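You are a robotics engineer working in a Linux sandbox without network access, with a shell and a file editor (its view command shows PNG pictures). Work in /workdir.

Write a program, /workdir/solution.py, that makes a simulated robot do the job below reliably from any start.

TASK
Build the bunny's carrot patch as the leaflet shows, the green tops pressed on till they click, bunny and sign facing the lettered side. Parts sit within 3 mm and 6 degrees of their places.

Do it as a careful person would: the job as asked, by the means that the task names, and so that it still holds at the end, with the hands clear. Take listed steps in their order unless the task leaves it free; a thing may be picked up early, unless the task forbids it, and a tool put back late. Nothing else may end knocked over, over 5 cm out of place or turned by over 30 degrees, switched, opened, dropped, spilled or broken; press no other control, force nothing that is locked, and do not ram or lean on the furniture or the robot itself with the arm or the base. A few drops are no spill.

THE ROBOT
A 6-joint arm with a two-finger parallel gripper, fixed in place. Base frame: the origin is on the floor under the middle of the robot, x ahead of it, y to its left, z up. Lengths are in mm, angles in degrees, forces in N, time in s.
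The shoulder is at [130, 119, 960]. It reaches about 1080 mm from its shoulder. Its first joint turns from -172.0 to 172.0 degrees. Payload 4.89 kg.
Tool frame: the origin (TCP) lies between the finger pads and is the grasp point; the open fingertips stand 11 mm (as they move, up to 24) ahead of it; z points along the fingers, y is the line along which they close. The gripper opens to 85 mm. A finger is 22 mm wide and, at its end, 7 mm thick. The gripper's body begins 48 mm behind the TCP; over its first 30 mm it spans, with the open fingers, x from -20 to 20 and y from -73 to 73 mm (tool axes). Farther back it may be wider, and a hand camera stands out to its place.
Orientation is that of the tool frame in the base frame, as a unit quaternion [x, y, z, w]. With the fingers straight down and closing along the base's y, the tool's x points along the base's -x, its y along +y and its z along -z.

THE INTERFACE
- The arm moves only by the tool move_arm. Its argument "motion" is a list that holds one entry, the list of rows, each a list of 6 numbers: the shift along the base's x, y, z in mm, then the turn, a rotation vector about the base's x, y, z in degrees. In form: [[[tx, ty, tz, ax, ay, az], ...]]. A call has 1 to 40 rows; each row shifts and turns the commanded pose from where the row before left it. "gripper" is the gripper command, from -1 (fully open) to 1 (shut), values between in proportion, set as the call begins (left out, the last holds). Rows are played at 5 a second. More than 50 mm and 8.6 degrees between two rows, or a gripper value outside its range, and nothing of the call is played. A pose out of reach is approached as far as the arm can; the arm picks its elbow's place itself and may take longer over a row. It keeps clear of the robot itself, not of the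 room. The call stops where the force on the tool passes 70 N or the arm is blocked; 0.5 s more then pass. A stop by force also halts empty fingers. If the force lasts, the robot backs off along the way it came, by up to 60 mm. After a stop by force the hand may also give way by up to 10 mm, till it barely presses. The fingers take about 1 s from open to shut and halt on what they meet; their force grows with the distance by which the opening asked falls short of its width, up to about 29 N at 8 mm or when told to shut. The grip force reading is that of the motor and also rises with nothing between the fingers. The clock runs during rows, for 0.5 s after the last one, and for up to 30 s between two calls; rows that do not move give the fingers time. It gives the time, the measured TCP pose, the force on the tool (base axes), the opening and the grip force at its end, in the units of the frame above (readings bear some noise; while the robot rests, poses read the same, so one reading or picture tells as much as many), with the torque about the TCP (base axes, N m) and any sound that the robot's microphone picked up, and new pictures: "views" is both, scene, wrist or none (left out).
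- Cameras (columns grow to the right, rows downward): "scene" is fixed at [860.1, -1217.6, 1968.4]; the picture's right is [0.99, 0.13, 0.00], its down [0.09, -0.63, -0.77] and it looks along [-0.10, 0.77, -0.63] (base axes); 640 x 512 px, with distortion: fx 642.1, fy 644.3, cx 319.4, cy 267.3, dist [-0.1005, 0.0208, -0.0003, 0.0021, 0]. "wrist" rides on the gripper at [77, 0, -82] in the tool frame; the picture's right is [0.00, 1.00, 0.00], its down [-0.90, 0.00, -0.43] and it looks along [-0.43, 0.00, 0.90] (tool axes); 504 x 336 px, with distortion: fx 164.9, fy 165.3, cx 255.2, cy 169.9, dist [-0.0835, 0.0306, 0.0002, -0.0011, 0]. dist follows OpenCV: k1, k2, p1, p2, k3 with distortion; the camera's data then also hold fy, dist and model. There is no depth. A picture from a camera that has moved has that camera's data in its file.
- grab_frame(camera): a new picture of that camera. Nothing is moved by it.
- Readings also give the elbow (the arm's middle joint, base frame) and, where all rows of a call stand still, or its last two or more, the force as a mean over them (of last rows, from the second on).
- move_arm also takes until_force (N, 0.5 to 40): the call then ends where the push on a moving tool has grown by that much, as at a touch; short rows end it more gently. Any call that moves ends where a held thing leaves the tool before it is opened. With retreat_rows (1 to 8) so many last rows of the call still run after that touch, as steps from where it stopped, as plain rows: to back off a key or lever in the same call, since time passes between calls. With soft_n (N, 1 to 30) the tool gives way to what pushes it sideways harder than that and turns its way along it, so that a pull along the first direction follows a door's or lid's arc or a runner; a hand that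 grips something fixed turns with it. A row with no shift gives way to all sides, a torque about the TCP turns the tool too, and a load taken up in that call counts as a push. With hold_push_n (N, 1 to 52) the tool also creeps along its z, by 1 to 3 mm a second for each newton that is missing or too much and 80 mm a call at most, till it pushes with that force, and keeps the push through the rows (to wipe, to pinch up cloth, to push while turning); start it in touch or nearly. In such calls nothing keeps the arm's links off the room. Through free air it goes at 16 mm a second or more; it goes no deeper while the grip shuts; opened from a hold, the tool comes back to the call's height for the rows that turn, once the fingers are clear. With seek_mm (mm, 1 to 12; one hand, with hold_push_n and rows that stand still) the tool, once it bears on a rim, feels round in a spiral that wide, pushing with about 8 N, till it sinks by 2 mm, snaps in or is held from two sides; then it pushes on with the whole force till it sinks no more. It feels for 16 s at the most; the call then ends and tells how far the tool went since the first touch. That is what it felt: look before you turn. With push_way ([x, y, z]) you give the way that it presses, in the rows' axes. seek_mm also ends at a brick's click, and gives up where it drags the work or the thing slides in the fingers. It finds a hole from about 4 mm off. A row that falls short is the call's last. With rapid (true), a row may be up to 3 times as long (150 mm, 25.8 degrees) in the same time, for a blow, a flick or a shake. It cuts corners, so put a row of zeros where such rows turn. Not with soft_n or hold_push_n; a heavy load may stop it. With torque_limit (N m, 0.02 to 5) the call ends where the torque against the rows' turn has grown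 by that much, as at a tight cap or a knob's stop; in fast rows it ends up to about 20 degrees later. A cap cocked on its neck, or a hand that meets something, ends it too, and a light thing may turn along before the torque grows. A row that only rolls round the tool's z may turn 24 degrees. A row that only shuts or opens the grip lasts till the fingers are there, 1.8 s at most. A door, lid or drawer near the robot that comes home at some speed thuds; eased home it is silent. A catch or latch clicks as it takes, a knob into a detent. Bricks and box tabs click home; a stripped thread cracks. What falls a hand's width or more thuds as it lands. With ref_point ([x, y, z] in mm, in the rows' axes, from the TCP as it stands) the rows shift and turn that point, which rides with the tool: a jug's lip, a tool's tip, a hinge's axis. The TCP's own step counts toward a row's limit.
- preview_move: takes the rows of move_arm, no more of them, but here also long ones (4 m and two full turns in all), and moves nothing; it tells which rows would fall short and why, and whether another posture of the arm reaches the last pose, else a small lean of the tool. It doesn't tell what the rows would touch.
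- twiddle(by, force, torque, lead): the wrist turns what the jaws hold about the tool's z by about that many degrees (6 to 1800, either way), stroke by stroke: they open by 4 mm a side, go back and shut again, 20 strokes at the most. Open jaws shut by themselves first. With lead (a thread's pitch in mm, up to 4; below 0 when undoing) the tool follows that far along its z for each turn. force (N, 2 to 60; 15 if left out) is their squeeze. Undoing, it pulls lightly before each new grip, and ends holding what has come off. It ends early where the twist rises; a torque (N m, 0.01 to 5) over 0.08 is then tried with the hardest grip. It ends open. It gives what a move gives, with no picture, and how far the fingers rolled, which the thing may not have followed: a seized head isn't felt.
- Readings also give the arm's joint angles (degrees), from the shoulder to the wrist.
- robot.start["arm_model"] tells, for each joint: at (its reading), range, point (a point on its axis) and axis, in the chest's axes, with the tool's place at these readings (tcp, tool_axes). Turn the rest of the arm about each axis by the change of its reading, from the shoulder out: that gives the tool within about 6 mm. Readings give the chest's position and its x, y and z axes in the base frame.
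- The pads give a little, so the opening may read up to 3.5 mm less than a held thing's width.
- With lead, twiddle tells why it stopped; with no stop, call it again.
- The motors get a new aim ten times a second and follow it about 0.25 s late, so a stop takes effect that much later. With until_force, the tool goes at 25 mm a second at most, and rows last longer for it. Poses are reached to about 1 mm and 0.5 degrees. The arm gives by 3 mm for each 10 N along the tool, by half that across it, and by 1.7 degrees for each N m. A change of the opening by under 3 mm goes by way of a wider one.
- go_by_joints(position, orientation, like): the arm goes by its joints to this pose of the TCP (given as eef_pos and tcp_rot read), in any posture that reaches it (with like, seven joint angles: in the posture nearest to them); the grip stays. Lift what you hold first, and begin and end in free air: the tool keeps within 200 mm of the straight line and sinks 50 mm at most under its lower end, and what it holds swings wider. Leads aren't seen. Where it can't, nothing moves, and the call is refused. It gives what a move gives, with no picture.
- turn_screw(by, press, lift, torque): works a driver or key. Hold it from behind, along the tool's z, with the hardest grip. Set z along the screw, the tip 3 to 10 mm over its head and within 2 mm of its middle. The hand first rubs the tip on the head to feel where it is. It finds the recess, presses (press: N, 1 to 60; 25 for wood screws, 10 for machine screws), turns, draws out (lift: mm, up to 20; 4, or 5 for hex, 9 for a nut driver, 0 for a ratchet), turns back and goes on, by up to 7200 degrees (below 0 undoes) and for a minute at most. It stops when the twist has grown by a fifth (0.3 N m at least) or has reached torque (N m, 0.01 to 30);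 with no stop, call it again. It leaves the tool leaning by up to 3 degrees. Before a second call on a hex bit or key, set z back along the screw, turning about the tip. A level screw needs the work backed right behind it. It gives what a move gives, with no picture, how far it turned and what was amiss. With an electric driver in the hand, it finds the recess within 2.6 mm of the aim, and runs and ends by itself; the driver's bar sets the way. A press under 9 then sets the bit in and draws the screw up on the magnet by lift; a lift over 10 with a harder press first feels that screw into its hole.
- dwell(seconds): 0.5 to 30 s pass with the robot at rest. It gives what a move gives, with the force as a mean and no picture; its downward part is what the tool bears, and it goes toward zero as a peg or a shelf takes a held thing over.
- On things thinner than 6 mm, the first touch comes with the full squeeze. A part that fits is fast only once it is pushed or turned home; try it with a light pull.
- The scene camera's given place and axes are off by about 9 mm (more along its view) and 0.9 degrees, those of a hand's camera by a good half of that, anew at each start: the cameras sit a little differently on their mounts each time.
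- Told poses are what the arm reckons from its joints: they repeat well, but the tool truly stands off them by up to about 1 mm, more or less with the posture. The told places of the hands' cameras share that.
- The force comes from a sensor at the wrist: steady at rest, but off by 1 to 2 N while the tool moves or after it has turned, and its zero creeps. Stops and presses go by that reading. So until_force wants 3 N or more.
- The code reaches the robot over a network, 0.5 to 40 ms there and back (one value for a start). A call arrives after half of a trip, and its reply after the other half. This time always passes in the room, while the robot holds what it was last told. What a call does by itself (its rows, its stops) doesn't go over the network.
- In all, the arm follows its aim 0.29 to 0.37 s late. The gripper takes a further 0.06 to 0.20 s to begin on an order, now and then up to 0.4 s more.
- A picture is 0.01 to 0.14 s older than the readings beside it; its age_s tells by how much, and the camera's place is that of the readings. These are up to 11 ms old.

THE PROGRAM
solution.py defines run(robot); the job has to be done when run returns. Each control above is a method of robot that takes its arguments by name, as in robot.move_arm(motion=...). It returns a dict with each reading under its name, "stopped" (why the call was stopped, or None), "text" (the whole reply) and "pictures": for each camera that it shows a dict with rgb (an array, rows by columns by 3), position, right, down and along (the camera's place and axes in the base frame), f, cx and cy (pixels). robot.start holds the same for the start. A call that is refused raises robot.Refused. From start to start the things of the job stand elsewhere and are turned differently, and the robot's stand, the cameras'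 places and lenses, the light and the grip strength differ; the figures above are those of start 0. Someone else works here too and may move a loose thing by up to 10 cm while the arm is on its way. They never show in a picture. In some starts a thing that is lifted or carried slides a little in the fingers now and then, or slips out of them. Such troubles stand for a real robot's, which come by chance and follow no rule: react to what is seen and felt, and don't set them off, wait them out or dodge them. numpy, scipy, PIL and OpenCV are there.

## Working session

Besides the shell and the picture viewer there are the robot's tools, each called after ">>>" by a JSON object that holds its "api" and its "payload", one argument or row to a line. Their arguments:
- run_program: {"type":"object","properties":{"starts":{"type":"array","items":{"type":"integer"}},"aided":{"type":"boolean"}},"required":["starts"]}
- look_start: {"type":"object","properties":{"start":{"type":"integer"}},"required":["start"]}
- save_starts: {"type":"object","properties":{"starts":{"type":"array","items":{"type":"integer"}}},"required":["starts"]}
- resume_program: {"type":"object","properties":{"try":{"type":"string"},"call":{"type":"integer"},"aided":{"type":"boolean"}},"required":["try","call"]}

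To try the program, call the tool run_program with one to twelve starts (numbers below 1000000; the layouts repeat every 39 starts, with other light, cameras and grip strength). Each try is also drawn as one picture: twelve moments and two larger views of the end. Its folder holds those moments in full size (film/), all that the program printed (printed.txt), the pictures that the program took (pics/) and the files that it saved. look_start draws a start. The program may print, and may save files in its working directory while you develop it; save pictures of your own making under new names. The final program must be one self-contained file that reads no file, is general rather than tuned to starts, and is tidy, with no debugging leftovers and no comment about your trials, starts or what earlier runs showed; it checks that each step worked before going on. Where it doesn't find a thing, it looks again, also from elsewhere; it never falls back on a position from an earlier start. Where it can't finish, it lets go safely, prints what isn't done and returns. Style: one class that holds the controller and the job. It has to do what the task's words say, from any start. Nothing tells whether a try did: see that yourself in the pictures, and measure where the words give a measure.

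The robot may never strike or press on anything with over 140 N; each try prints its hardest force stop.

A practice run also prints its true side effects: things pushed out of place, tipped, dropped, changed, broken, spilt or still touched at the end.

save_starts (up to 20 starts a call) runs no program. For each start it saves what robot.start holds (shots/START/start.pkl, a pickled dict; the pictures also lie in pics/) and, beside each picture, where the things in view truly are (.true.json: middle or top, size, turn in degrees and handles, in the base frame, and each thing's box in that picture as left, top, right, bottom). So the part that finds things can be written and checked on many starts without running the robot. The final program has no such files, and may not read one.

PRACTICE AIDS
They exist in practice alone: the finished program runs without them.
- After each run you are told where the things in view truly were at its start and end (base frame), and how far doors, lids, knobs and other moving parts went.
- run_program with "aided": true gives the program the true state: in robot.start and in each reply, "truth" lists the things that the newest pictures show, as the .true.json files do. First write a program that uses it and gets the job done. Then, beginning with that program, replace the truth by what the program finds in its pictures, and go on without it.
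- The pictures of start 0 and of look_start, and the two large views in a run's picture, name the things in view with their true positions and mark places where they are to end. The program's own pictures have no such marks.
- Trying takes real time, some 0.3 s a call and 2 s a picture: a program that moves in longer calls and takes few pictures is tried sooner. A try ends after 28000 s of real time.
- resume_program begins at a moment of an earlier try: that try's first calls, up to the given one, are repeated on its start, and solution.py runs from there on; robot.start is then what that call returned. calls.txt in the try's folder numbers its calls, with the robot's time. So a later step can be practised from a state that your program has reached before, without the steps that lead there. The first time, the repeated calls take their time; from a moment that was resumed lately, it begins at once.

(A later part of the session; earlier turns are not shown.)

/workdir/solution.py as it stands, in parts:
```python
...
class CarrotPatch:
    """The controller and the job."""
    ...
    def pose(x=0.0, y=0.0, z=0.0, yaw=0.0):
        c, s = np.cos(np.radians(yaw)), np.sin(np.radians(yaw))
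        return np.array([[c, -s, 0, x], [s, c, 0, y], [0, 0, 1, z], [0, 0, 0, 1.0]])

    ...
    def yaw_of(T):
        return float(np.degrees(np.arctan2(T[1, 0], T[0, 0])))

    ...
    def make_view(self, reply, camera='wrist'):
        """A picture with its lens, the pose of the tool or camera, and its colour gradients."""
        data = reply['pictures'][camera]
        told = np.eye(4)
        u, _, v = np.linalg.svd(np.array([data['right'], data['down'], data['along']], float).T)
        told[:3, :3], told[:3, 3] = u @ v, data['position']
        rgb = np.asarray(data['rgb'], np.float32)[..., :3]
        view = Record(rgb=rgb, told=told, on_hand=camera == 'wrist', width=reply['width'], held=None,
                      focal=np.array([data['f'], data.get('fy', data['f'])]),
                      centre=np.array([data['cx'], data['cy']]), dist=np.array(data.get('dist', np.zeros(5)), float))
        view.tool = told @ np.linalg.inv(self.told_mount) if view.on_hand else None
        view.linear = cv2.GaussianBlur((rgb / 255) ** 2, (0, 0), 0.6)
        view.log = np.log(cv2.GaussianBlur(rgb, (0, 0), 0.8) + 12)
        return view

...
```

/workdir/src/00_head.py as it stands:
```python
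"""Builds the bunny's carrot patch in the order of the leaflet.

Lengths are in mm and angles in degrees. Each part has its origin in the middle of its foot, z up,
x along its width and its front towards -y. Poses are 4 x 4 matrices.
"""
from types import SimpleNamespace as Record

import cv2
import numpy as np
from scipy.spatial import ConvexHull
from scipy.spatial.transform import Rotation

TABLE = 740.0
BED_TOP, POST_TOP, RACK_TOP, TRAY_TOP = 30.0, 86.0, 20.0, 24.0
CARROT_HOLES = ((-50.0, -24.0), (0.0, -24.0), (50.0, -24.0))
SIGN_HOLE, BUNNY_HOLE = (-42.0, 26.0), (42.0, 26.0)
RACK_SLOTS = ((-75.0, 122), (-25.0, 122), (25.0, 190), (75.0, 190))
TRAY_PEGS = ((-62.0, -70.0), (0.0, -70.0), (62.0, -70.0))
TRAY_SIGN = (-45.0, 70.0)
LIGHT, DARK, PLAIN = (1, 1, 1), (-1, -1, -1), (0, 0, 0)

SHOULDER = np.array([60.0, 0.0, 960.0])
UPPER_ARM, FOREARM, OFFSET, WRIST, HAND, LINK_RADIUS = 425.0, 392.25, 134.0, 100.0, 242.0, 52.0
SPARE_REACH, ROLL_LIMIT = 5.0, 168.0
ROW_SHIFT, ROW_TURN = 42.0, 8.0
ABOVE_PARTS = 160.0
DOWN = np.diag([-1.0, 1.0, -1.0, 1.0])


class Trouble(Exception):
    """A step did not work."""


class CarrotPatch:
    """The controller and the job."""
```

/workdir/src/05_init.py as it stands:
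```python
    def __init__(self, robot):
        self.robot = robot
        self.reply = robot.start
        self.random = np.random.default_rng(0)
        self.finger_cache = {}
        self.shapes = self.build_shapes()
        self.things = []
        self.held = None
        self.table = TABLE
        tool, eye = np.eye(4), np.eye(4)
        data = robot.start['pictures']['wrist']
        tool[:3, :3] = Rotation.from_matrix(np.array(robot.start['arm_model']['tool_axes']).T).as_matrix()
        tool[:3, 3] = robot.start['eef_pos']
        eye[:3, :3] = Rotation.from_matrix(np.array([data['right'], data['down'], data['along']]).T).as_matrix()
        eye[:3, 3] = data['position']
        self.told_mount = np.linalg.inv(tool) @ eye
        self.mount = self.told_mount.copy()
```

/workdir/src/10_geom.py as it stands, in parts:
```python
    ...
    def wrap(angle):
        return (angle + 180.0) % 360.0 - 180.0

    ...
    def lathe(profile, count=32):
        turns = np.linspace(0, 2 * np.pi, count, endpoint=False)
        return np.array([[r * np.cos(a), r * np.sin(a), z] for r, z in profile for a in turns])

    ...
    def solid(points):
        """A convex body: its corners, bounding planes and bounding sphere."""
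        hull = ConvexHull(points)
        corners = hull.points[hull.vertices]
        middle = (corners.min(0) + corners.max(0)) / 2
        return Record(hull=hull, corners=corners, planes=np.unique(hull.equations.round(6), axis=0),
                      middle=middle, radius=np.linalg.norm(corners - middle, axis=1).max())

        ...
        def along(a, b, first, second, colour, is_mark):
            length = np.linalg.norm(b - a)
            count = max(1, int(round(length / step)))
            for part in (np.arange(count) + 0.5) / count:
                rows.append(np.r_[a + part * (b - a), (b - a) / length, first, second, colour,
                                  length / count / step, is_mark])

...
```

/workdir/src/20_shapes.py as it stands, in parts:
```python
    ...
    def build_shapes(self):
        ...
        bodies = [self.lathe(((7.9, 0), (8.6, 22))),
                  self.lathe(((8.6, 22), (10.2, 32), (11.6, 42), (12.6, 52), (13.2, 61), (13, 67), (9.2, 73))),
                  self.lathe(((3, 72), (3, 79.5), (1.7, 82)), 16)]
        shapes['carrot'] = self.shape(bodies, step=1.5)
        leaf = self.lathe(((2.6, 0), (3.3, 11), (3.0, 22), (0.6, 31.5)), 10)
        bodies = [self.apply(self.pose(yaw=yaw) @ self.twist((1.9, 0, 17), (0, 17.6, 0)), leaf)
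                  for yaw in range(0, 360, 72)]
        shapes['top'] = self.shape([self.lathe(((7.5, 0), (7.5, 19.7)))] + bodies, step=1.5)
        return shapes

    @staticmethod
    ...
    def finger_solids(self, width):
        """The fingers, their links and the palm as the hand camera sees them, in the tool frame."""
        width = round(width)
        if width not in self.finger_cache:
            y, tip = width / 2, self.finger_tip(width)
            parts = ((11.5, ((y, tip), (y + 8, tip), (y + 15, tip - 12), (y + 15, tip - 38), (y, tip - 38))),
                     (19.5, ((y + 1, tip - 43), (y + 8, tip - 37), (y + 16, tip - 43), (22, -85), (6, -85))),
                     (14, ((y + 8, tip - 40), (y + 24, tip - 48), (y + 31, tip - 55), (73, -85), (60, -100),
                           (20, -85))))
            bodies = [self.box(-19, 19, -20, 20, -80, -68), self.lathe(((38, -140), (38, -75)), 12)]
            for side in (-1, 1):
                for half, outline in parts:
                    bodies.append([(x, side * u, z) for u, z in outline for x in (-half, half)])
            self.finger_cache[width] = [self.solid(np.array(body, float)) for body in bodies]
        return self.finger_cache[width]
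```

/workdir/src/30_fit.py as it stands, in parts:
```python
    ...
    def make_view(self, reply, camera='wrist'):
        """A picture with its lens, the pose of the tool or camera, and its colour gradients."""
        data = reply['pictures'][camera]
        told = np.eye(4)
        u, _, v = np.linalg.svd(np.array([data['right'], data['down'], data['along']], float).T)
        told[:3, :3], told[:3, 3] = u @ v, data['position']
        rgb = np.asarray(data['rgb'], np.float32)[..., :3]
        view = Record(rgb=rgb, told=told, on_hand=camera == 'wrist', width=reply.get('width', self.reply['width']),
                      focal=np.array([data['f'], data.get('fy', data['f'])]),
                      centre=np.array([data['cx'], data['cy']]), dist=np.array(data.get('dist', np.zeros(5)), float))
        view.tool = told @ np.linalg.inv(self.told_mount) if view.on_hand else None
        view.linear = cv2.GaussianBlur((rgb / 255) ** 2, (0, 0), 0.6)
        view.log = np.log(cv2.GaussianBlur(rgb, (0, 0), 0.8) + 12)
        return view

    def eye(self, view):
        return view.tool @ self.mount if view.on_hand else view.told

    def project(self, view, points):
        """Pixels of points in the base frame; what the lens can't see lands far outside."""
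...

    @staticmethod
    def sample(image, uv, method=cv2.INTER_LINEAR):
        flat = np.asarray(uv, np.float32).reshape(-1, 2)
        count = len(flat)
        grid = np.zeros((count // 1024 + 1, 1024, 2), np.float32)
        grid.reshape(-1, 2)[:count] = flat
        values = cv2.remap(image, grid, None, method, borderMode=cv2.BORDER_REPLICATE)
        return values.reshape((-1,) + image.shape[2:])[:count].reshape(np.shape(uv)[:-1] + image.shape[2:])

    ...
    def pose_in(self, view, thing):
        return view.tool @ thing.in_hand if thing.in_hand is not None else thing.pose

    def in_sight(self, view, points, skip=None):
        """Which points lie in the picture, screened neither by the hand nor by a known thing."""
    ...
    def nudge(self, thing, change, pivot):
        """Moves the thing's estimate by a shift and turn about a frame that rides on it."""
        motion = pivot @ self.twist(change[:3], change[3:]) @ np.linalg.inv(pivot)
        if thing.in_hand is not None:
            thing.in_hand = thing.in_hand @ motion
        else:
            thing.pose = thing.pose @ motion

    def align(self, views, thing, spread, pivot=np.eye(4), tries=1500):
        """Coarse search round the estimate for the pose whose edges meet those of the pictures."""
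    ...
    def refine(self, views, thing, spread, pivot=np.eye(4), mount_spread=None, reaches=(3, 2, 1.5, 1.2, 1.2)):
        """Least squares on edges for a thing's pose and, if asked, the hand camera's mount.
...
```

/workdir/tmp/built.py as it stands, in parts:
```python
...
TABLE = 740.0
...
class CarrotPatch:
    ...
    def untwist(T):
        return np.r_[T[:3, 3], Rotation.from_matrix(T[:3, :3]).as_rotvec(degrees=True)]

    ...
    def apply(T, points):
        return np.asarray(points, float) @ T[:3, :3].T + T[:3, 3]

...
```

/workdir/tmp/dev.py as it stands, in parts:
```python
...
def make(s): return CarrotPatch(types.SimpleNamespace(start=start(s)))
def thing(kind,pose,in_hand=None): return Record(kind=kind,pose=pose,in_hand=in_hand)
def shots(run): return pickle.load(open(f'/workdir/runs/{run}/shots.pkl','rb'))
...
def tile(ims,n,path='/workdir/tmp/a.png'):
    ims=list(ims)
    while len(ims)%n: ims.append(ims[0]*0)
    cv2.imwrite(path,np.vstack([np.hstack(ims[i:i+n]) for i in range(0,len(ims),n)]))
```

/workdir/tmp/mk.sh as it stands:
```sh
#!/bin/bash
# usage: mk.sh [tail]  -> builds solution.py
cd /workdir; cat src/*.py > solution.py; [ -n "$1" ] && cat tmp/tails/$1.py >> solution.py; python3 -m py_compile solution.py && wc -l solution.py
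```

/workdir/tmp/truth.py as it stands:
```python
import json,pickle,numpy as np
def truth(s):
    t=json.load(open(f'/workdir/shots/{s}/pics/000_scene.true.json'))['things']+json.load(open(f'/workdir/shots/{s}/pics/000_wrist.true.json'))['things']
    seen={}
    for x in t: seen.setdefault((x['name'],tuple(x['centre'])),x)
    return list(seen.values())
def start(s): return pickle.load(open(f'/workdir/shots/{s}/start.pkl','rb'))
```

```bash
cd /workdir
sed -i "s/width=reply\['width'\], held=None/width=reply.get('width', self.reply['width'])/" src/30_fit.py
cat > tmp/t10.py <<'E'
from dev import *
SV=(0,1,6,9,10,12,17,21,22,24,31,37)
KIND={'garden bed':'bed','short picket fence':'short fence','long picket fence':'long fence','wooden carrot':'carrot','wooden bunny':'bunny','carrot sign':'sign','carrot top':'top','parts holder':'tray','fence holder':'rack','leaflet':'leaflet'}
def alltruth(s):
    seen={}
    for o in shots(f'007_start{s}'):
        for t in o['truth']: seen.setdefault((t['name'],tuple(t['centre'])),t)
    return [thing(KIND[t['name']],CarrotPatch.pose(*t['centre'][:2],t['foot_top_z'][0],t['yaw'])) for t in seen.values()]
if __name__=='__main__':
    ims=[]
    for s in (0,10,24):
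        for o in shots(f'007_start{s}')[1:]: ims.append(o['pictures']['wrist']['rgb'][::-1,::-1,::-1])
    tile(ims,4)
    for s in SV:
        T=alltruth(s); print(s,len(T),[(t.pose[:2,3],round(CarrotPatch.yaw_of(t.pose))) for t in T if t.kind=='leaflet'])
E
python3 tmp/t10.py
```

```text
0 15 []
1 15 []
6 15 []
9 16 [(array([ 734., -405.]), -90)]
10 15 []
12 16 [(array([ 762., -320.]), -86)]
17 16 [(array([ 735., -445.]), -90)]
21 15 []
22 16 [(array([ 782., -379.]), -90)]
24 16 [(array([ 785., -395.]), -90)]
31 16 [(array([ 865., -208.]), -93)]
37 16 [(array([ 698., -428.]), -88)]
```

View /workdir/tmp/a.png

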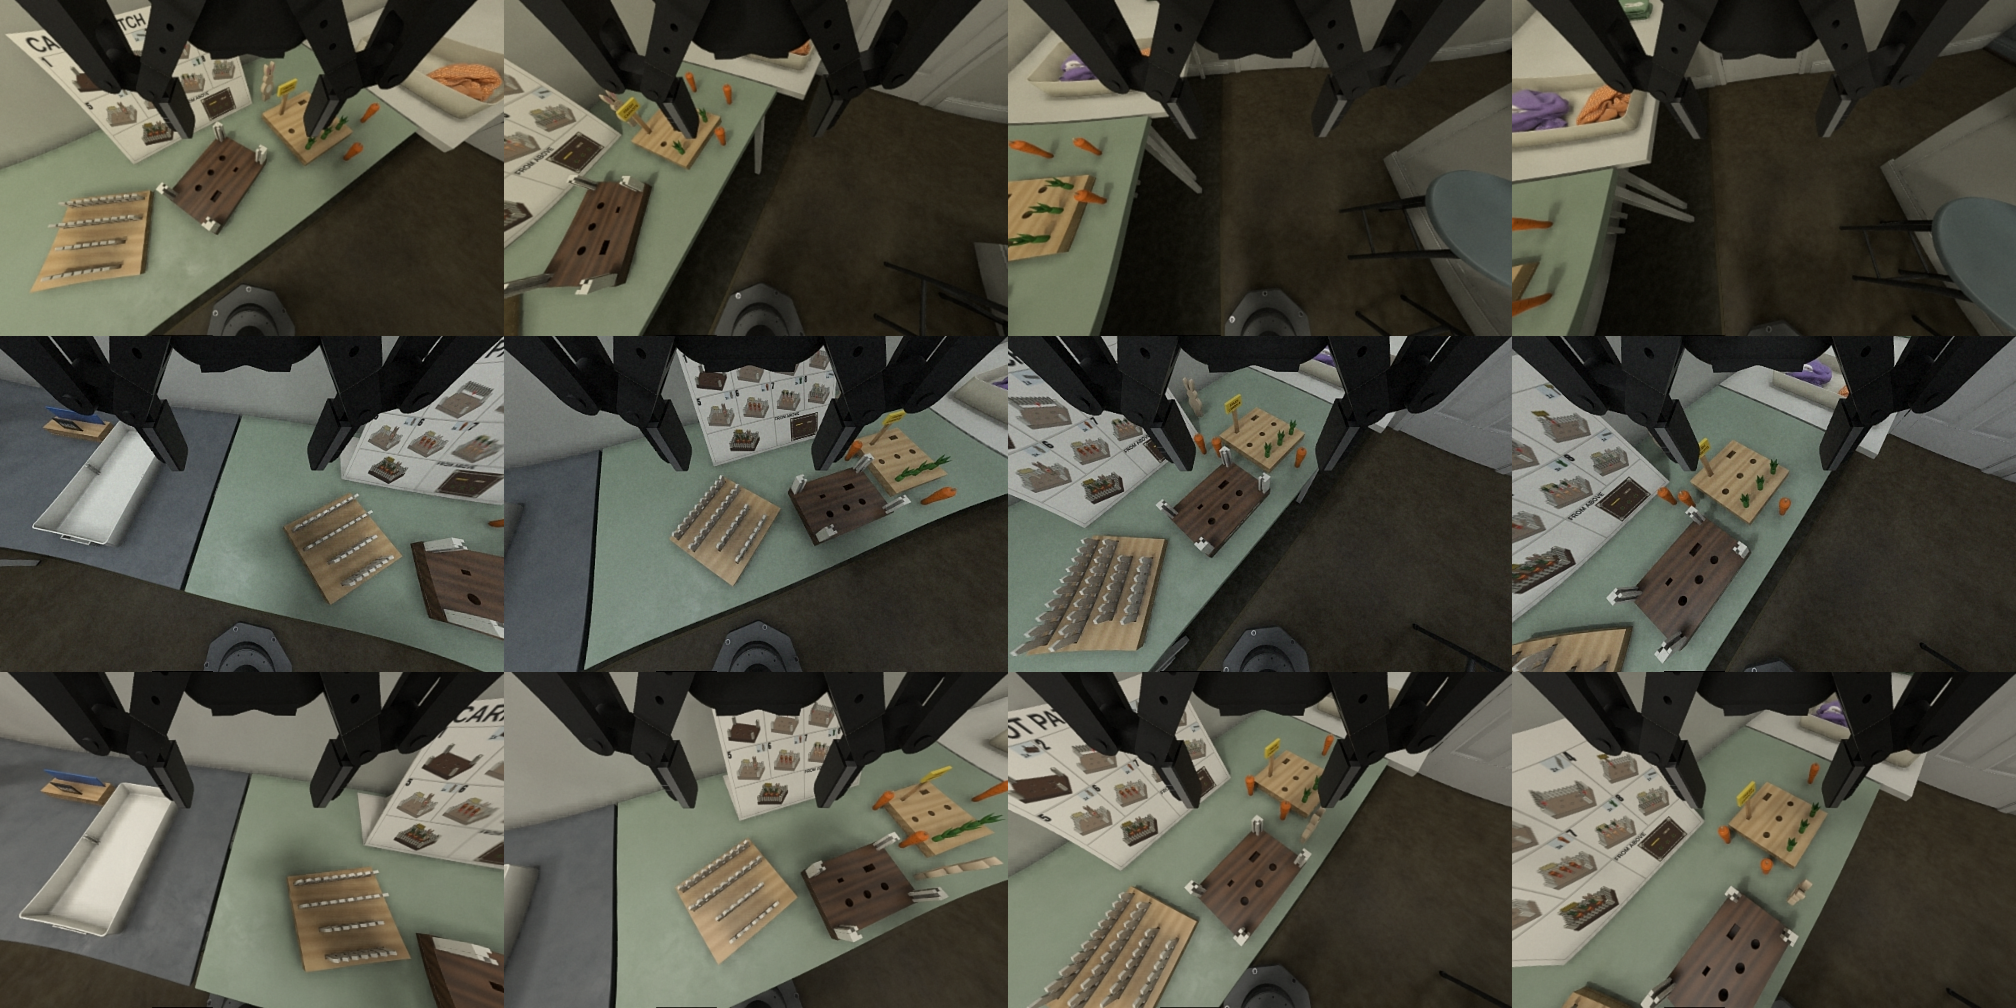

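```bash
cd /workdir; cat > tmp/t11.py <<'E'
from t10 import *
import collections
st=collections.defaultdict(list)
def probes(kind):
    g=lambda xs,ys,zs:np.array([(x,y,z) for x in xs for y in ys for z in zs],float)
    return {'bed':g((-75,-25,25,75),(-55,0,55),(30.5,)),'tray':g((-70,-30,30,70),(-35,35),(24.5,)),'rack':g((-95,-75,75,95),(-88,-50),(20.5,)),'carrot':g((0,),(0,),(35,45,55,62)),'bunny':g((-4,0,4),(0,),(25,40,55,70,85)),'sign':g((-18,0,18),(0,),(115,)),'top':g((0,),(0,),(12,20,28)),'leaflet':np.array([(x,-97+134*t,265*t) for x in (-190,-100,0,100,190) for t in (.08,.2,.33,.6)])}.get(kind)
for s in SV:
    j=make(s); V=[j.make_view(o) for o in shots(f'007_start{s}')]; T=alltruth(s)
    j.things=[t for t in T if t.kind!='leaflet']
    bed=[t for t in T if t.kind=='bed'][0]
    for k in range(3):
        j.refine(V,bed,[.3,.3,.01,.01,.01,.3],mount_spread=[6,6,6,.5,.5,.5],reaches=(6,4,3,2,1.5))
    L=np.concatenate([v.log.reshape(-1,3) for v in V]); gr=2*L[:,1]-L[:,0]-L[:,2]
    m=(gr>.2)&(gr<.6)&(L[:,0]-L[:,1]<.0)&(L[:,1]>np.log(60)); ref=np.median(L[m],0)
    per=[np.median(v.log.reshape(-1,3)[mm,1]).round(2) for v,mm in zip(V,m.reshape(5,-1))]
    print(s,np.exp(ref)-12,m.mean().round(2),np.array(per),j.untwist(np.linalg.inv(j.told_mount)@j.mount))
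    f=lambda d:np.c_[d[:,0]-d[:,1],d[:,2]-d[:,1],d[:,1]]
    st['table'].append(f(L[m][::300]-ref))
    for t in T:
        p=probes(t.kind)
        if p is None: continue
        p=j.apply(t.pose,p)
        for v in V:
            ok=j.in_sight(v,p,t)&(np.linalg.norm(p-j.eye(v)[:3,3],axis=1)<550)
            st[t.kind].append(f(j.sample(v.log,j.project(v,p[ok]))-ref))
for k,v in st.items():
    v=np.vstack(v); print(k,len(v)); print(np.percentile(v,[5,25,50,75,95],axis=0).T.round(2).tolist())
E
python3 tmp/t11.py
```

```text
0 [119.34 127.44 100.51] 0.17 [5.   5.03 4.94 4.91 4.89] [-0.27  2.27 -9.64  0.08  0.88  0.5 ]
1 [114.29 131.41 120.29] 0.11 [5.03 4.92 5.04 5.07 4.93] [-0.1   3.97 -2.38  0.09  0.01 -0.19]
6 [114.14 124.8  106.07] 0.14 [4.98 4.83 4.93 4.9  4.93] [ 5.54  4.24  6.05 -0.18  0.26  0.12]
9 [106.93 123.37 109.94] 0.22 [4.92 5.   4.92 4.93 4.82] [-1.84  0.77  0.84 -0.74  0.52  0.04]
10 [107.23 122.03 108.19] 0.15 [4.91 4.9  4.9  4.89 4.89] [-0.78  1.82  3.05  0.02  0.06  0.28]
12 [ 94.56 106.92  94.02] 0.18 [4.88 4.73 4.77 4.75 4.79] [-1.18  5.21  2.23 -0.1   0.43  0.12]
17 [ 95.53 112.99 106.19] 0.03 [4.86 4.77 4.88 4.82 4.7 ] [-0.41  0.81 -2.77 -0.58 -0.11 -0.21]
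21 [110.69 129.87 116.48] 0.18 [5.11 4.96 4.99 4.9  4.88] [-2.67  4.02  5.1  -0.22 -0.5   0.34]
22 [119.54 128.8  109.37] 0.11 [4.88 4.92 4.99 4.96 4.96] [ 3.63 -1.7   8.11 -0.54  0.26 -0.28]
24 [120.11 129.2  108.57] 0.17 [5.08 4.93 4.94 4.98 4.9 ] [ 2.35  2.24  0.47 -0.45  0.3   0.17]
31 [115.45 127.68 108.18] 0.18 [5.1  4.96 4.95 4.91 4.85] [ 2.45 -0.77 -8.65 -0.41 -0.13 -0.6 ]
37 [109.22 120.33 104.47] 0.14 [4.91 4.86 4.92 4.88 4.84] [-7.02  2.12 -4.56 -0.27 -0.13 -0.47]
table 5014
[[-0.01, -0.0, 0.0, 0.01, 0.02], [-0.01, -0.0, 0.0, 0.01, 0.02], [-0.3, -0.08, -0.0, 0.07, 0.17]]
bed 441
[[0.2, 0.25, 0.28, 0.3, 0.33], [-0.09, -0.06, -0.04, -0.01, 0.04], [-0.84, -0.71, -0.63, -0.54, -0.37]]
carrot 217
[[0.57, 0.65, 0.67, 0.68, 0.71], [-0.78, -0.69, -0.63, -0.54, -0.37], [-0.78, -0.62, -0.48, -0.33, -0.22]]
bunny 251
[[0.12, 0.17, 0.18, 0.18, 0.2], [-0.08, -0.06, -0.05, -0.03, 0.03], [-0.37, -0.27, -0.11, -0.03, 0.07]]
sign 69
[[0.2, 0.22, 0.23, 0.25, 0.27], [-0.93, -0.88, -0.82, -0.8, -0.7], [-0.32, -0.24, -0.15, -0.07, 0.06]]
top 184
[[-0.38, -0.31, -0.27, -0.23, -0.16], [-0.61, -0.55, -0.52, -0.5, -0.45], [-0.96, -0.81, -0.68, -0.61, -0.49]]
rack 249
[[0.21, 0.23, 0.24, 0.25, 0.26], [-0.17, -0.14, -0.13, -0.11, -0.07], [-0.3, -0.02, 0.08, 0.16, 0.23]]
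tray 142
[[0.21, 0.23, 0.24, 0.24, 0.25], [-0.18, -0.16, -0.14, -0.13, -0.11], [-0.15, -0.02, 0.03, 0.09, 0.13]]
leaflet 297
[[0.08, 0.1, 0.1, 0.11, 0.3], [-0.15, 0.06, 0.07, 0.07, 0.09], [-0.84, -0.21, 0.14, 0.23, 0.31]]
```

```bash
cd /workdir; python3 - <<'E'
p='src/00_head.py'; s=open(p).read()
s=s.replace('''
SHOULDER =''','''
# Log of red and of blue over green, against the table's: middle and spread; then the range of log brightness.
COLOURS = {'table': (0.0, 0.0, 0.045, 0.045, -1.3, 0.6), 'walnut': (0.31, -0.05, 0.08, 0.08, -1.4, -0.35),
           'pine': (0.26, -0.15, 0.05, 0.06, -0.6, 0.6), 'beige': (0.19, -0.055, 0.045, 0.05, -1.1, 0.4),
           'white': (0.11, 0.075, 0.05, 0.05, -0.9, 0.9), 'orange': (0.75, -0.75, 0.22, 0.35, -1.6, 0.4),
           'yellow': (0.25, -0.95, 0.12, 0.3, -1.2, 0.5), 'leaf': (-0.32, -0.62, 0.2, 0.28, -1.8, 0.0)}

SHOULDER =''')
open(p,'w').write(s)

p='src/10_geom.py'; s=open(p).read()
s=s.replace('''        return Record(hull=hull, corners=corners, planes=np.unique(hull.equations.round(6), axis=0),
''','''        outline = corners
        if len(corners) <= 16:
            outline = np.vstack([corners + part * (corner - corners) for corner in corners for part in (0, 0.25, 0.5)])
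        return Record(hull=hull, corners=corners, outline=outline, planes=np.unique(hull.equations.round(6), axis=0),
''')
s=s.replace('''    @staticmethod
    def slab(''','''    @staticmethod
    def grid(xs, ys, zs):
        return np.array([[x, y, z] for x in xs for y in ys for z in zs], float)

    @staticmethod
    def slab(''')
s=s.replace('''    @staticmethod
    def box(x0, x1, y0, y1, z0, z1):
        return np.array([[x, y, z] for x in (x0, x1) for y in (y0, y1) for z in (z0, z1)], float)
''','''    def box(self, x0, x1, y0, y1, z0, z1):
        return self.grid((x0, x1), (y0, y1), (z0, z1))
''')
open(p,'w').write(s)

p='src/20_shapes.py'; s=open(p).read()
s=s.replace('''        return shapes
''','''        shapes['leaflet'] = self.shape([self.apply(LEAFLET_FACE, self.box(-210, 210, 0, 1, 0, 297))], step=6)
        self.add_blocks(shapes)
        self.add_probes(shapes)
        return shapes

    def add_blocks(self, shapes):
        """Rough bodies to keep clear of: frame, half sizes and the radius of the upright edges."""
        def block(half_x, half_y, low, high, x=0.0, y=0.0, corner=0.0, frame=np.eye(4)):
            return frame @ self.pose(x, y, (low + high) / 2), np.array([half_x, half_y, (high - low) / 2]), corner

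        for shape in shapes.values():
            shape.blocks = [block(*shape.high)] if False else [block(shape.high[0], shape.high[1], 0, shape.high[2])]
        shapes['bed'].blocks = [block(113, 79, 0, BED_TOP)] + [block(10, 10, 0, POST_TOP, x, y)
                                                               for x in (-100, 100) for y in (-66, 66)]
        shapes['sign'].blocks = [block(7, 4, 0, 100), block(29, 4, 100, 130)]
        shapes['bunny'].blocks = [block(22.5, 7, 0, 72), block(17, 7, 72, 131)]
        shapes['carrot'].blocks = [block(0, 0, 0, 73, corner=13.3), block(0, 0, 73, 82, corner=3)]
        shapes['top'].blocks = [block(0, 0, 0, 47, corner=11.5)]
        shapes['leaflet'].blocks = [block(212, 20, 0, 299, y=19, frame=LEAFLET_FACE), block(212, 97, 0, 12),
                                    block(212, 35, 0, 267, y=65), block(1500, 200, 0, 1500, y=300)]

    def add_probes(self, shapes):
        """Points that show a colour (weight above 0) or lie beside it (below 0), for the coarse search."""
        def border(half_x, half_y, z):
            parts = (-0.85, -0.3, 0.3, 0.85)
            return np.vstack([self.grid(np.multiply(parts, half_x), (-half_y, half_y), (z,)),
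                              self.grid((-half_x, half_x), np.multiply(parts, half_y), (z,))])

        for kind, colour in (('bed', 'walnut'), ('rack', 'pine'), ('tray', 'pine')):
            x, y, z = np.minimum(shapes[kind].high, (200, 200, BED_TOP))
            shapes[kind].probes = [(colour, 1.0, np.vstack([[(0, 0, z)], border(x - 9, y - 9, z)])),
                                   (colour, -0.5, border(x + 12, y + 12, z)), ('table', 0.5, border(x + 14, y + 14, 0))]
        shapes['bed'].probes.append(('white', 0.3, self.grid((-103, 103), (-69, 69), (POST_TOP - 8,))))
        for kind in ('long fence', 'short fence'):
            x = shapes[kind].high[0]
            shapes[kind].probes = [('white', 1.0, self.grid(np.array([0, -0.9, -0.45, 0.45, 0.9]) * x, (0,), (33, 13))),
                                   ('white', -0.5, np.vstack([self.grid((-x - 14, x + 14), (0,), (33, 13)),
                                                              self.grid((-0.6 * x, 0.6 * x), (0,), (-12, 64))]))]
        shapes['sign'].probes = [('yellow', 1.0, self.grid((0, -22, 22), (0,), (108, 122))),
                                 ('pine', 0.4, self.grid((0,), (0,), (25, 50, 75))),
                                 ('yellow', -0.5, self.grid((-38, 0, 38), (0,), (90, 140)))]
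        inner = [(0, 0, 50), (0, 0, 8), (0, 0, 25), (-15, 0, 50), (15, 0, 50), (0, 0, 70), (-9, 0, 85), (9, 0, 85),
                 (-10, 0, 114), (10, 0, 114)]
        outer = np.vstack([self.grid((-32, 32), (0,), (20, 55, 100)), self.grid((0,), (-20, 20), (20, 55, 100))])
        shapes['bunny'].probes = [('beige', 1.0, np.array(inner, float)), ('beige', -0.4, outer)]
        shapes['carrot'].probes = [('orange', 1.0, self.grid((0,), (0,), (50, 8, 22, 36, 66))),
                                   ('orange', -0.4, self.lathe(((22, 25), (26, 60)), 6))]
        shapes['top'].probes = [('leaf', 1.0, self.grid((0,), (0,), (18, 5, 28))),
                                ('leaf', -0.4, self.lathe(((20, 15),), 6))]
        inner = self.grid((0, -200, -130, -60, 60, 130, 200), (0,), (10, 40, 110, 200))
        outer = np.vstack([self.grid((-195, -100, 0, 100, 195), (-111,), (0,)), self.grid((-226, 226), (-92, -60), (0,))])
        shapes['leaflet'].probes = [('white', 1.0, self.apply(LEAFLET_FACE, inner)), ('table', 1.0, outer)]
''')
s=s.replace("[block(*shape.high)] if False else ","")
open(p,'w').write(s)
p='src/00_head.py'; s=open(p).read()
s=s.replace("LIGHT, DARK,","LEAFLET_FACE = np.array([[1, 0, 0, 0], [0, 0.892, 0.452, -96.5], [0, -0.452, 0.892, 0], [0, 0, 0, 1]])\nLIGHT, DARK,")
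open(p,'w').write(s)

p='src/30_fit.py'; s=open(p).read()
s=s.replace('''        return view

    def eye''','''        view.colours = {}
        return view

    def eye''')
s=s.replace('''        else:
            thing.pose = thing.pose @ motion
''','''        else:
            self.shift(thing, thing.pose @ motion)

    def shift(self, thing, pose):
        """Sets a thing's estimate; what stands in it goes along."""
        for rider in self.riders(thing):
            self.shift(rider, pose @ np.linalg.inv(thing.pose) @ rider.pose)
        thing.pose = pose

    def riders(self, thing):
        return [other for other in self.things if other.holder is thing]
''')
open(p,'w').write(s)
p='tmp/dev.py'; s=open(p).read()
s=s.replace("in_hand=in_hand)","in_hand=in_hand,holder=None)")
open(p,'w').write(s)
E
cat > src/35_search.py <<'E'
    # ------------------------------------------------------------------ finding things by their colours

    @staticmethod
    def hues(view):
        log = np.log(cv2.GaussianBlur(view.rgb, (0, 0), 0.9) + 4)
        return np.stack([log[..., 0] - log[..., 1], log[..., 2] - log[..., 1], log[..., 1]], -1)

    def learn_green(self, views):
        """Takes the table's green, the commonest greenish colour, as the measure for all colours."""
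        hues = np.concatenate([self.hues(view)[::2, ::2].reshape(-1, 3) for view in views])
        weight = np.clip(-hues[:, 0] - hues[:, 1] - 0.12, 0, 0.12) * (hues[:, 2] > np.log(55))
        counts, reds, blues = np.histogram2d(hues[:, 0], hues[:, 1], 100, ((-0.6, 0.4), (-0.6, 0.4)), weights=weight)
        red, blue = np.unravel_index(np.argmax(cv2.GaussianBlur(counts, (0, 0), 1.5)), counts.shape)
        near = np.hypot(hues[:, 0] - reds[red] - 0.005, hues[:, 1] - blues[blue] - 0.005) < 0.035
        self.green = np.median(hues[near & (weight > 0)], 0)

    def colour_map(self, view, name):
        if name not in view.colours:
            red, blue, red_spread, blue_spread, dark, light = COLOURS[name]
            hues = self.hues(view) - self.green
            distance = ((hues[..., 0] - red) / red_spread) ** 2 + ((hues[..., 1] - blue) / blue_spread) ** 2
            lit = np.clip(np.minimum(hues[..., 2] - dark, light - hues[..., 2]) / 0.15 + 0.5, 0, 1)
            view.colours[name] = (lit / (1 + (distance / 2.5) ** 2)).astype(np.float32)
        return view.colours[name]

    def open_area(self, view, screens):
        """A mask of the picture that is 0 on the hand and on the given things."""
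        mask = np.ones(view.rgb.shape[:2], np.uint8)
        bodies = [(self.pose_in(view, thing), self.shapes[thing.kind].solids) for thing in screens]
        if view.on_hand:
            bodies.append((view.tool, self.finger_solids(view.width)))
        for pose, solids in bodies:
            for body in solids:
                uv = self.project(view, self.apply(pose, body.outline))
                uv = uv[uv[:, 0] > -999].round().astype(np.int32)
                if len(uv) > 2:
                    cv2.fillConvexPoly(mask, cv2.convexHull(uv), 0)
        mask[[0, -1]] = mask[:, [0, -1]] = 0
        return cv2.erode(mask, np.ones((3, 3), np.uint8)).astype(np.float32)

    def colour_score(self, views, masks, probes, poses):
        """For each pose: how well the probes meet their colours, 1 at best."""
        score, amount = np.zeros(len(poses)), np.full(len(poses), 0.25)
        for colour, share, local in probes:
            points = np.einsum('nij,kj->nki', poses[:, :3, :3], local) + poses[:, None, :3, 3]
            for view, mask in zip(views, masks):
                uv = self.project(view, points)
                distance = np.linalg.norm(poses[:, :3, 3] - self.eye(view)[:3, 3], axis=1)
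                weight = self.sample(mask, uv) * np.minimum(450 / distance, 1)[:, None] ** 2 / len(local)
                score += share * np.sum(weight * self.sample(self.colour_map(view, colour), uv), 1)
                amount += max(share, 0) * weight.sum(1)
        return score / amount

    def scatter(self, pose, spread, count, pivot):
        """Random poses round this one; the spread is along the base's axes, about the pivot point."""
        changes = self.random.normal(size=(count, 6)) * spread
        changes[0] = 0
        turns, middle = Rotation.from_rotvec(changes[:, 3:], degrees=True).as_matrix(), self.apply(pose, pivot)
        poses = np.tile(pose, (count, 1, 1))
        poses[:, :3, :3] = turns @ pose[:3, :3]
        poses[:, :3, 3] = turns @ (pose[:3, 3] - middle) + middle + changes[:, :3]
        return poses

    def candidates(self, views, thing, centre, radius, stances, yaws, count, screens, loose=0.0):
        """The likeliest poses of a thing within a circle, by colour: a list of (score, pose).

        A stance is the thing's pose at the origin; loose (0 or 1) lets height and lean vary too.
        """
        shape, back = self.shapes[thing.kind], np.linalg.inv(thing.pose)
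        probes = list(shape.probes)
        for rider in self.riders(thing):
            probes += [(colour, 0.15 * share, self.apply(back @ rider.pose, local))
                       for colour, share, local in self.shapes[rider.kind].probes]
        masks = [self.open_area(view, screens) for view in views]
        step = float(np.clip(shape.high[0] / 8, 6, 14))
        offsets = np.arange(-radius, radius + 1, step)
        cells = np.stack(np.meshgrid(offsets, offsets, [0.0]), -1).reshape(-1, 3)
        cells = cells[np.hypot(cells[:, 0], cells[:, 1]) <= radius] + np.r_[centre[:2], 0]
        colour, _, local = probes[0]
        trials = []
        for stance in stances:
            core = np.tile(self.pose(z=self.apply(stance, local[0])[2]), (len(cells), 1, 1))
            core[:, :3, 3] += cells
            seen = self.colour_score(views, masks, [(colour, 1.0, self.lathe(((step / 2, 0),), 3))], core)
            likely = cells[np.argsort(-seen)[:min(np.sum(seen > 0.12), 2500)]]
            for yaw in yaws:
                poses = np.tile(self.pose(yaw=yaw) @ stance, (len(likely), 1, 1))
                poses[:, :2, 3] += likely[:, :2] - self.apply(self.pose(yaw=yaw) @ stance, local[0])[:2]
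                trials.append(poses)
        trials = np.concatenate(trials)
        scores = self.colour_score(views, masks, probes, trials) if len(trials) else np.zeros(0)
        spread = np.array([step / 2, step / 2, 5 * loose, 10 * loose, 10 * loose, 6.0 * (len(yaws) > 1)])
        found = []
        while len(found) < count and len(scores) and scores.max() > 0.12:
            pose = first = trials[np.argmax(scores)]
            for scale in (1.0, 1.0, 0.5, 0.3):
                poses = self.scatter(pose, scale * spread, 200, local[0])
                fine = self.colour_score(views, masks, probes, poses)
                pose = poses[np.argmax(fine)]
            found.append((fine.max(), pose))
            apart = np.linalg.norm(trials[:, :3, 3] - first[:3, 3], axis=1) > 5 * step
            turned = np.einsum('nij,ij->n', trials[:, :3, :3], first[:3, :3]) < 1 + 2 * np.cos(np.radians(40))
            trials, scores = trials[apart | turned], scores[apart | turned]
        return sorted(found, key=lambda entry: -entry[0])

E
cat > tmp/t12.py <<'E'
from t10 import *
import time
for s in SV:
    j=make(s); V=[j.make_view(o) for o in shots(f'007_start{s}')]; T=alltruth(s); j.learn_green(V); line=f'{s} {j.green} '
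    t0=time.time()
    for kind in ('bed','leaflet','rack','tray'):
        t=thing(kind,np.eye(4)); j.things=[t]
        def add(k,*p): r=thing(k,j.pose(*p)); r.holder=t; j.things.append(r)
        if kind=='rack':
            for y,L in RACK_SLOTS: add('long fence' if L>150 else 'short fence',0,y,6)
        if kind=='tray':
            for x,y in TRAY_PEGS: add('top',x,y,24)
            add('sign',*TRAY_SIGN,6)
        C=j.candidates(V[:4],t,(450,0),750,[j.pose(z=740)],range(0,360,12),3,[])
        tr=[x for x in T if x.kind==kind]
        line+=f'\n  {kind} '
        for sc,p in C:
            line+=f'[{sc:.2f} '+(f'{(p[:2,3]-tr[0].pose[:2,3]).round()} {j.wrap(j.yaw_of(p)-j.yaw_of(tr[0].pose)):.0f}] ' if tr else f'abs {p[:2,3].round()} {j.yaw_of(p):.0f}] ')
    print(line,round(time.time()-t0,1))
E
python3 tmp/t12.py
```

```text
0 [-0.06 -0.23  4.87] 
  bed [0.61 [ 1. -4.] -2] [0.60 [ 1. -3.] 178] [0.50 [ 9. 41.] -109] 
  leaflet [0.77 abs [743. 413.] -53] [0.76 abs [789. 367.] -49] [0.71 abs [674. 508.] -58] 
  rack [0.56 [ 7. -5.] 0] [0.54 [ 423. -459.] 114] [0.53 [ 422. -458.] -65] 
  tray [0.68 [-3. -3.] 0] [0.59 [ -7. -12.] 90] [0.58 [-6. -3.] 179]  4.6
1 [-0.13 -0.08  4.92] 
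  bed [0.68 [-10.   6.] -178] [0.68 [-11.   6.] 2] [0.52 [-22.  16.] 113] 
  leaflet [0.75 abs [ 813. -447.] -95] [0.70 abs [ 841. -253.] -98] [0.67 abs [ 764. -338.] -168] 
  rack [0.61 [-2.  2.] -0] [0.57 [-3.  2.] 180] [0.51 [  62. -599.] -94] 
  tray [0.72 [-5. 11.] 1] [0.54 [-8. 14.] 89] [0.50 [-8. 12.] -180]  4.3
6 [-0.08 -0.15  4.86] 
  bed [0.68 [-13.  -3.] 0] [0.68 [-12.  -4.] -179] [0.45 [-38. -38.] -86] 
  leaflet [0.75 abs [ 900. -342.] -84] [0.74 abs [ 894. -215.] -96] [0.72 abs [ 937. -164.] -114] 
  rack [0.57 [-5. -9.] -1] [0.54 [-6. -9.] 179] [0.50 [ -51. -517.] 79] 
  tray [0.71 [-8. -3.] -0] [0.55 [-8.  2.] 179] [0.53 [-19.  -2.] -90]  4.5
9 [-0.14 -0.11  4.85] 
  bed [0.67 [-9.  6.] -179] [0.67 [-9.  5.] 1] [0.50 [-22. -26.] -92] 
  leaflet [0.80 [-15.  55.] -8] [0.80 [-6.  9.] -2] [0.75 [ -5. 162.] -3] 
  rack [0.60 [-5. -1.] 0] [0.56 [-6. -1.] -179] [0.51 [ -31. -561.] -115] 
  tray [0.70 [-5.  7.] 0] [0.52 [-5. 15.] 178] [0.52 [-20.   8.] 91]  4.0
10 [-0.12 -0.11  4.84] 
  bed [0.71 [-6.  2.] 180] [0.71 [-7.  3.] 0] [0.51 [ 33. -17.] 97] 
  leaflet [0.79 abs [ 861. -291.] -99] [0.79 abs [ 877. -159.] -105] [0.77 abs [ 866. -380.] -81] 
  rack [0.61 [-1.  1.] 0] [0.58 [-1. -0.] -179] [0.44 [  18. -558.] 52] 
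  tray [0.66 [-2.  6.] 1] [0.52 [-30. 560.] 127] [0.50 [-30. 560.] -52]  4.0
12 [-0.12 -0.12  4.71] 
  bed [0.70 [-13.   5.] 0] [0.70 [-12.   5.] -180] [0.50 [-40.  28.] -78] 
  leaflet [0.80 [-6.  4.] -2] [0.73 [-13. 136.] -3] [0.69 [ 55. 103.] -31] 
  rack [0.58 [-6.  1.] 1] [0.52 [ -49. -573.] -87] [0.52 [ -50. -573.] 93] 
  tray [0.71 [-7.  4.] -0] [0.54 [-7.  4.] 177] [0.49 [ 37. 573.] 81]  4.3
17 [-0.15 -0.05  4.74] 
  bed [0.65 [-1.  6.] -2] [0.65 [-2.  6.] 178] [0.49 [32. -6.] -88] 
  leaflet [0.80 [-13.  60.] -9] [0.76 [  1. 188.] -13] [0.71 [121. 158.] -76] 
  rack [0.59 [-3.  3.] -0] [0.57 [-4.  5.] 180] [0.49 [ -48. -572.] -97] 
  tray [0.64 [-4. 13.] -0] [0.50 [-7. 18.] -179] [0.48 [-9. 23.] 90]  3.6
21 [-0.15 -0.1   4.9 ] 
  bed [0.70 [-10.  13.] -180] [0.70 [-10.  12.] 0] [0.49 [23. 31.] -91] 
  leaflet [0.78 abs [ 940. -124.] -103] [0.74 abs [975. -64.] -119] [0.73 abs [ 935. -289.] -87] 
  rack [0.54 [-4.  5.] -1] [0.52 [-6.  7.] 178] [0.47 [ -15. -598.] -120] 
  tray [0.67 [-1. 10.] 1] [0.51 [ 10. 618.] -67] [0.50 [-3. 18.] 176]  4.4
22 [-0.07 -0.15  4.92] 
  bed [0.71 [-6.  2.] 180] [0.71 [-7.  2.] 0] [0.48 [45. -6.] -84] 
  leaflet [0.80 [-10.  39.] -9] [0.78 [ -6. 140.] -1] [0.73 [ 34. -44.] 21] 
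  rack [0.50 [-4. -5.] 1] [0.48 [  92. -577.] -99] [0.48 [  91. -576.] 80] 
  tray [0.68 [-7. -2.] 0] [0.52 [-12.   4.] 88] [0.48 [-12.   3.] 177]  4.4
24 [-0.07 -0.17  4.91] 
  bed [0.71 [-7. -3.] -178] [0.71 [-9.  3.] -2] [0.49 [ 25. -19.] -85] 
  leaflet [0.84 [-10.  -3.] -0] [0.78 [ 33. 166.] -24] [0.78 [ -1. 121.] -13] 
  rack [0.59 [-4. -6.] 1] [0.56 [-5. -5.] 179] [0.40 [   4. -609.] -107] 
  tray [0.60 [-7.  7.] 2] [0.50 [-17. 610.] 107] [0.49 [-16. 609.] -74]  3.9
31 [-0.1  -0.16  4.89] 
  bed [0.63 [-2. -3.] 1] [0.63 [-3. -4.] -179] [0.45 [ 26. -49.] -52] 
  leaflet [0.77 [  5. 111.] -12] [0.77 [-19.  15.] -13] [0.74 [ 42. 173.] -23] 
  rack [0.56 [ 3. -2.] -1] [0.53 [ 2. -2.] 179] [0.47 [ -24. -579.] -93] 
  tray [0.63 [-6.  3.] -0] [0.48 [-12.  12.] -178] [0.46 [ 11. 581.] -87]  4.6
37 [-0.09 -0.13  4.82] 
  bed [0.62 [ 1. 14.] 179] [0.62 [ 1. 14.] -1] [0.44 [12. 10.] 54] 
  leaflet [0.73 [-5. 48.] -2] [0.72 [-57. 115.] -73] [0.72 [ 97. 156.] -57] 
  rack [0.53 [0. 9.] -0] [0.51 [0. 9.] 180] [0.38 [-1. 10.] -74] 
  tray [0.57 [-2. 19.] -2] [0.47 [ 13. 605.] 101] [0.47 [ 12. 606.] -79]  4.2
```

```bash
cd /workdir; cat > tmp/t13.py <<'E'
from t10 import *
ims=[]
for s in (9,12,22,24,31,37):
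    j=make(s); V=[j.make_view(o) for o in shots(f'007_start{s}')]; T=alltruth(s); j.learn_green(V)
    j.things=[t for t in T if t.kind!='leaflet']; bed=[t for t in T if t.kind=='bed'][0]
    for k in range(3): j.refine(V,bed,[.3,.3,.01,.01,.01,.3],mount_spread=[6,6,6,.5,.5,.5],reaches=(6,4,3,2,1.5))
    L=[t for t in T if t.kind=='leaflet'][0]
    X,Z=np.meshgrid(np.arange(-250,250.),np.arange(320,-30.,-1)); P=j.apply(L.pose@LEAFLET_FACE,np.stack([X,0*X,Z],-1))
    acc=0;w=1e-6
    for v in V[1:4]:
        uv=j.project(v,P); m=j.sample(j.open_area(v,[]),uv)[...,None]/np.linalg.norm(P-j.eye(v)[:3,3],axis=-1,keepdims=True)**8*1e20; acc=acc+m*j.sample(v.rgb,uv); w=w+m
    im=(acc/w)[...,::-1].astype(np.uint8).copy(); cv2.rectangle(im,(40,23),(460,320),(0,0,255))
    for x in range(-200,201,100): cv2.line(im,(250+x,320),(250+x,330),(0,0,255))
    for z in range(0,301,50): cv2.line(im,(30,320-z),(40,320-z),(0,0,255))
    ims.append(im)
tile(ims,3)
E
python3 tmp/t13.py
```

```text
(no output)
```

View /workdir/tmp/a.png

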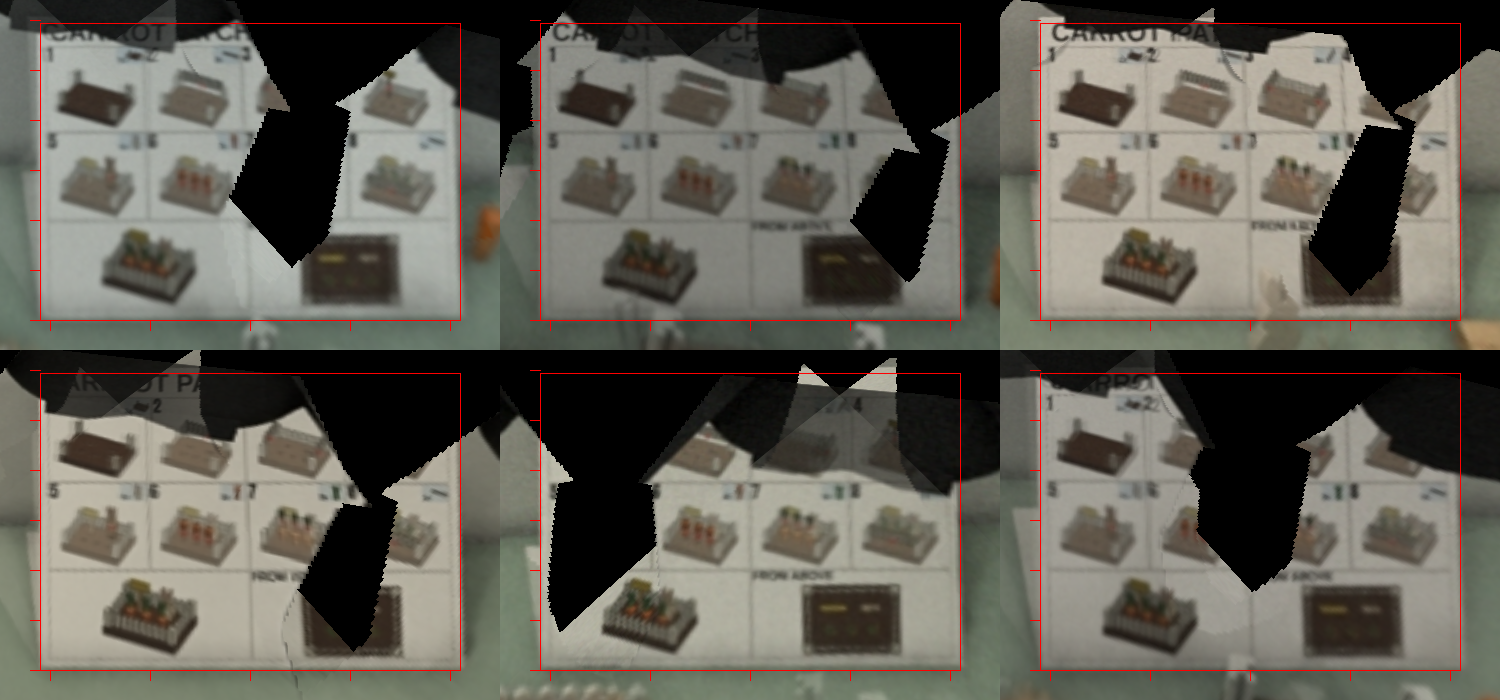

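```bash
cd /workdir; python3 - <<'E'
p='src/20_shapes.py'; s=open(p).read()
s=s.replace('''        shapes['leaflet'] = self.shape([self.apply(LEAFLET_FACE, self.box(-210, 210, 0, 1, 0, 297))], step=6)
''','''        plan = self.apply(LEAFLET_FACE, ((53, 0, 15), (149, 0, 15), (149, 0, 85), (53, 0, 85)))
        shapes['leaflet'] = self.shape([self.apply(LEAFLET_FACE, self.box(-210, 210, 0.1, 1, 0, 297))],
                                       [(plan, -LEAFLET_FACE[:3, 1], DARK)], 6)
''')
a=s.index("        inner = self.grid((0, -200"); b=s.index("    @staticmethod\n    def finger_tip")
s=s[:a]+'''        paper = np.vstack([self.grid((0, -185, 185), (0,), (45,)), self.grid((-185, -85, 15, 120), (0,), (105, 245))])
        drawings = np.vstack([self.grid((-152, -51, 51, 152), (0,), (132, 213)),
                              self.grid((-120, -85, 75, 125), (0,), (45,))])
        ground = np.vstack([self.grid((-195, -100, 0, 100, 195), (-112,), (0,)), self.grid((-228, 228), (-85,), (0,))])
        shapes['leaflet'].probes = [('white', 1.0, self.apply(LEAFLET_FACE, paper)), ('table', 0.5, ground),
                                    ('white', -1.0, self.apply(LEAFLET_FACE, drawings))]

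'''+s[b:]
s=s.replace("self.lathe(((38, -140), (38, -75)), 12)]","self.lathe([(38, -75 - 4 * k) for k in range(16)], 24)]")
open(p,'w').write(s)
p='src/10_geom.py'; s=open(p).read()
s=s.replace("        outline = corners\n","        outline = hull.points\n")
open(p,'w').write(s)
p='src/05_init.py'; s=open(p).read()
s=s.replace("        self.table = TABLE\n","        self.table = TABLE\n        self.green = None\n        self.bed = None\n        self.overview = []\n")
open(p,'w').write(s)
E
cat > tmp/t14.py <<'E'
from t10 import *
j=make(24); V=[j.make_view(o) for o in shots('007_start24')]; S=shots('006_start18')
ims=[]
for v in (V[2],j.make_view(S[10]),j.make_view(S[21]),j.make_view(S[38])):
    m=j.open_area(v,[]); im=np.clip(v.rgb[...,::-1]*1.5,0,255); im[m==0]+=(90,0,0); ims.append(np.clip(im,0,255).astype(np.uint8)[::-1,::-1])
tile(ims,2)
for s in SV:
    j=make(s); V=[j.make_view(o) for o in shots(f'007_start{s}')]; T=alltruth(s); j.learn_green(V); line=f'{s} '
    t=thing('leaflet',np.eye(4)); j.things=[t]
    C=j.candidates(V[:3],t,(450,0),750,[j.pose(z=740)],range(0,360,12),3,[])
    tr=[x for x in T if x.kind=='leaflet']
    for sc,p in C: line+=f'[{sc:.2f} '+(f'{(p[:2,3]-tr[0].pose[:2,3]).round()} {j.wrap(j.yaw_of(p)-j.yaw_of(tr[0].pose)):.0f}] ' if tr else f'abs {p[:2,3].round()} {j.yaw_of(p):.0f}] ')
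    print(line)
E
python3 tmp/t14.py
```

```text
0 [0.69 abs [787. 375.] -44] [0.53 abs [188. 206.] 134] [0.50 abs [941. 269.] -23] 
1 [0.62 abs [272. -77.] 92] [0.57 abs [ 837. -447.] -90] [0.55 abs [ 811. -219.] -82] 
6 [0.67 abs [ 916. -356.] -83] [0.58 abs [806. 396.] 1] [0.55 abs [ 922. -521.] -80] 
9 [0.77 [ -1. -12.] -1] [0.62 [  -4. -157.] 10] [0.58 [ -1. 205.] -6] 
10 [0.66 abs [ 869. -330.] -91] [0.60 abs [ 870. -135.] -92] [0.54 abs [ 672. -165.] 86] 
12 [0.75 [-16.  16.] -1] [0.57 [ -9. 207.] -7] [0.56 [-81. 116.] -59] 
17 [0.76 [-0. -8.] -1] [0.59 [  6. 192.] -3] [0.57 [ -11. -132.] 9] 
21 [0.61 abs [806. 390.] -2] [0.60 abs [980. -67.] -119] [0.58 abs [ 933. -247.] -96] 
22 [0.77 [  5. -18.] -1] [0.61 [ 38. 171.] -20] [0.55 [-59. 125.] -67] 
24 [0.75 [-14.   3.] -0] [0.58 [ -6. 204.] -5] [0.54 [-35. 138.] -30] 
31 [0.68 [-3.  3.] -1] [0.60 [  -9. -186.] 7] [0.59 [ 70. 163.] -27] 
37 [0.77 [-2.  8.] -2] [0.60 [ 26. 197.] -16] [0.52 [   5. -172.] 7] 
```

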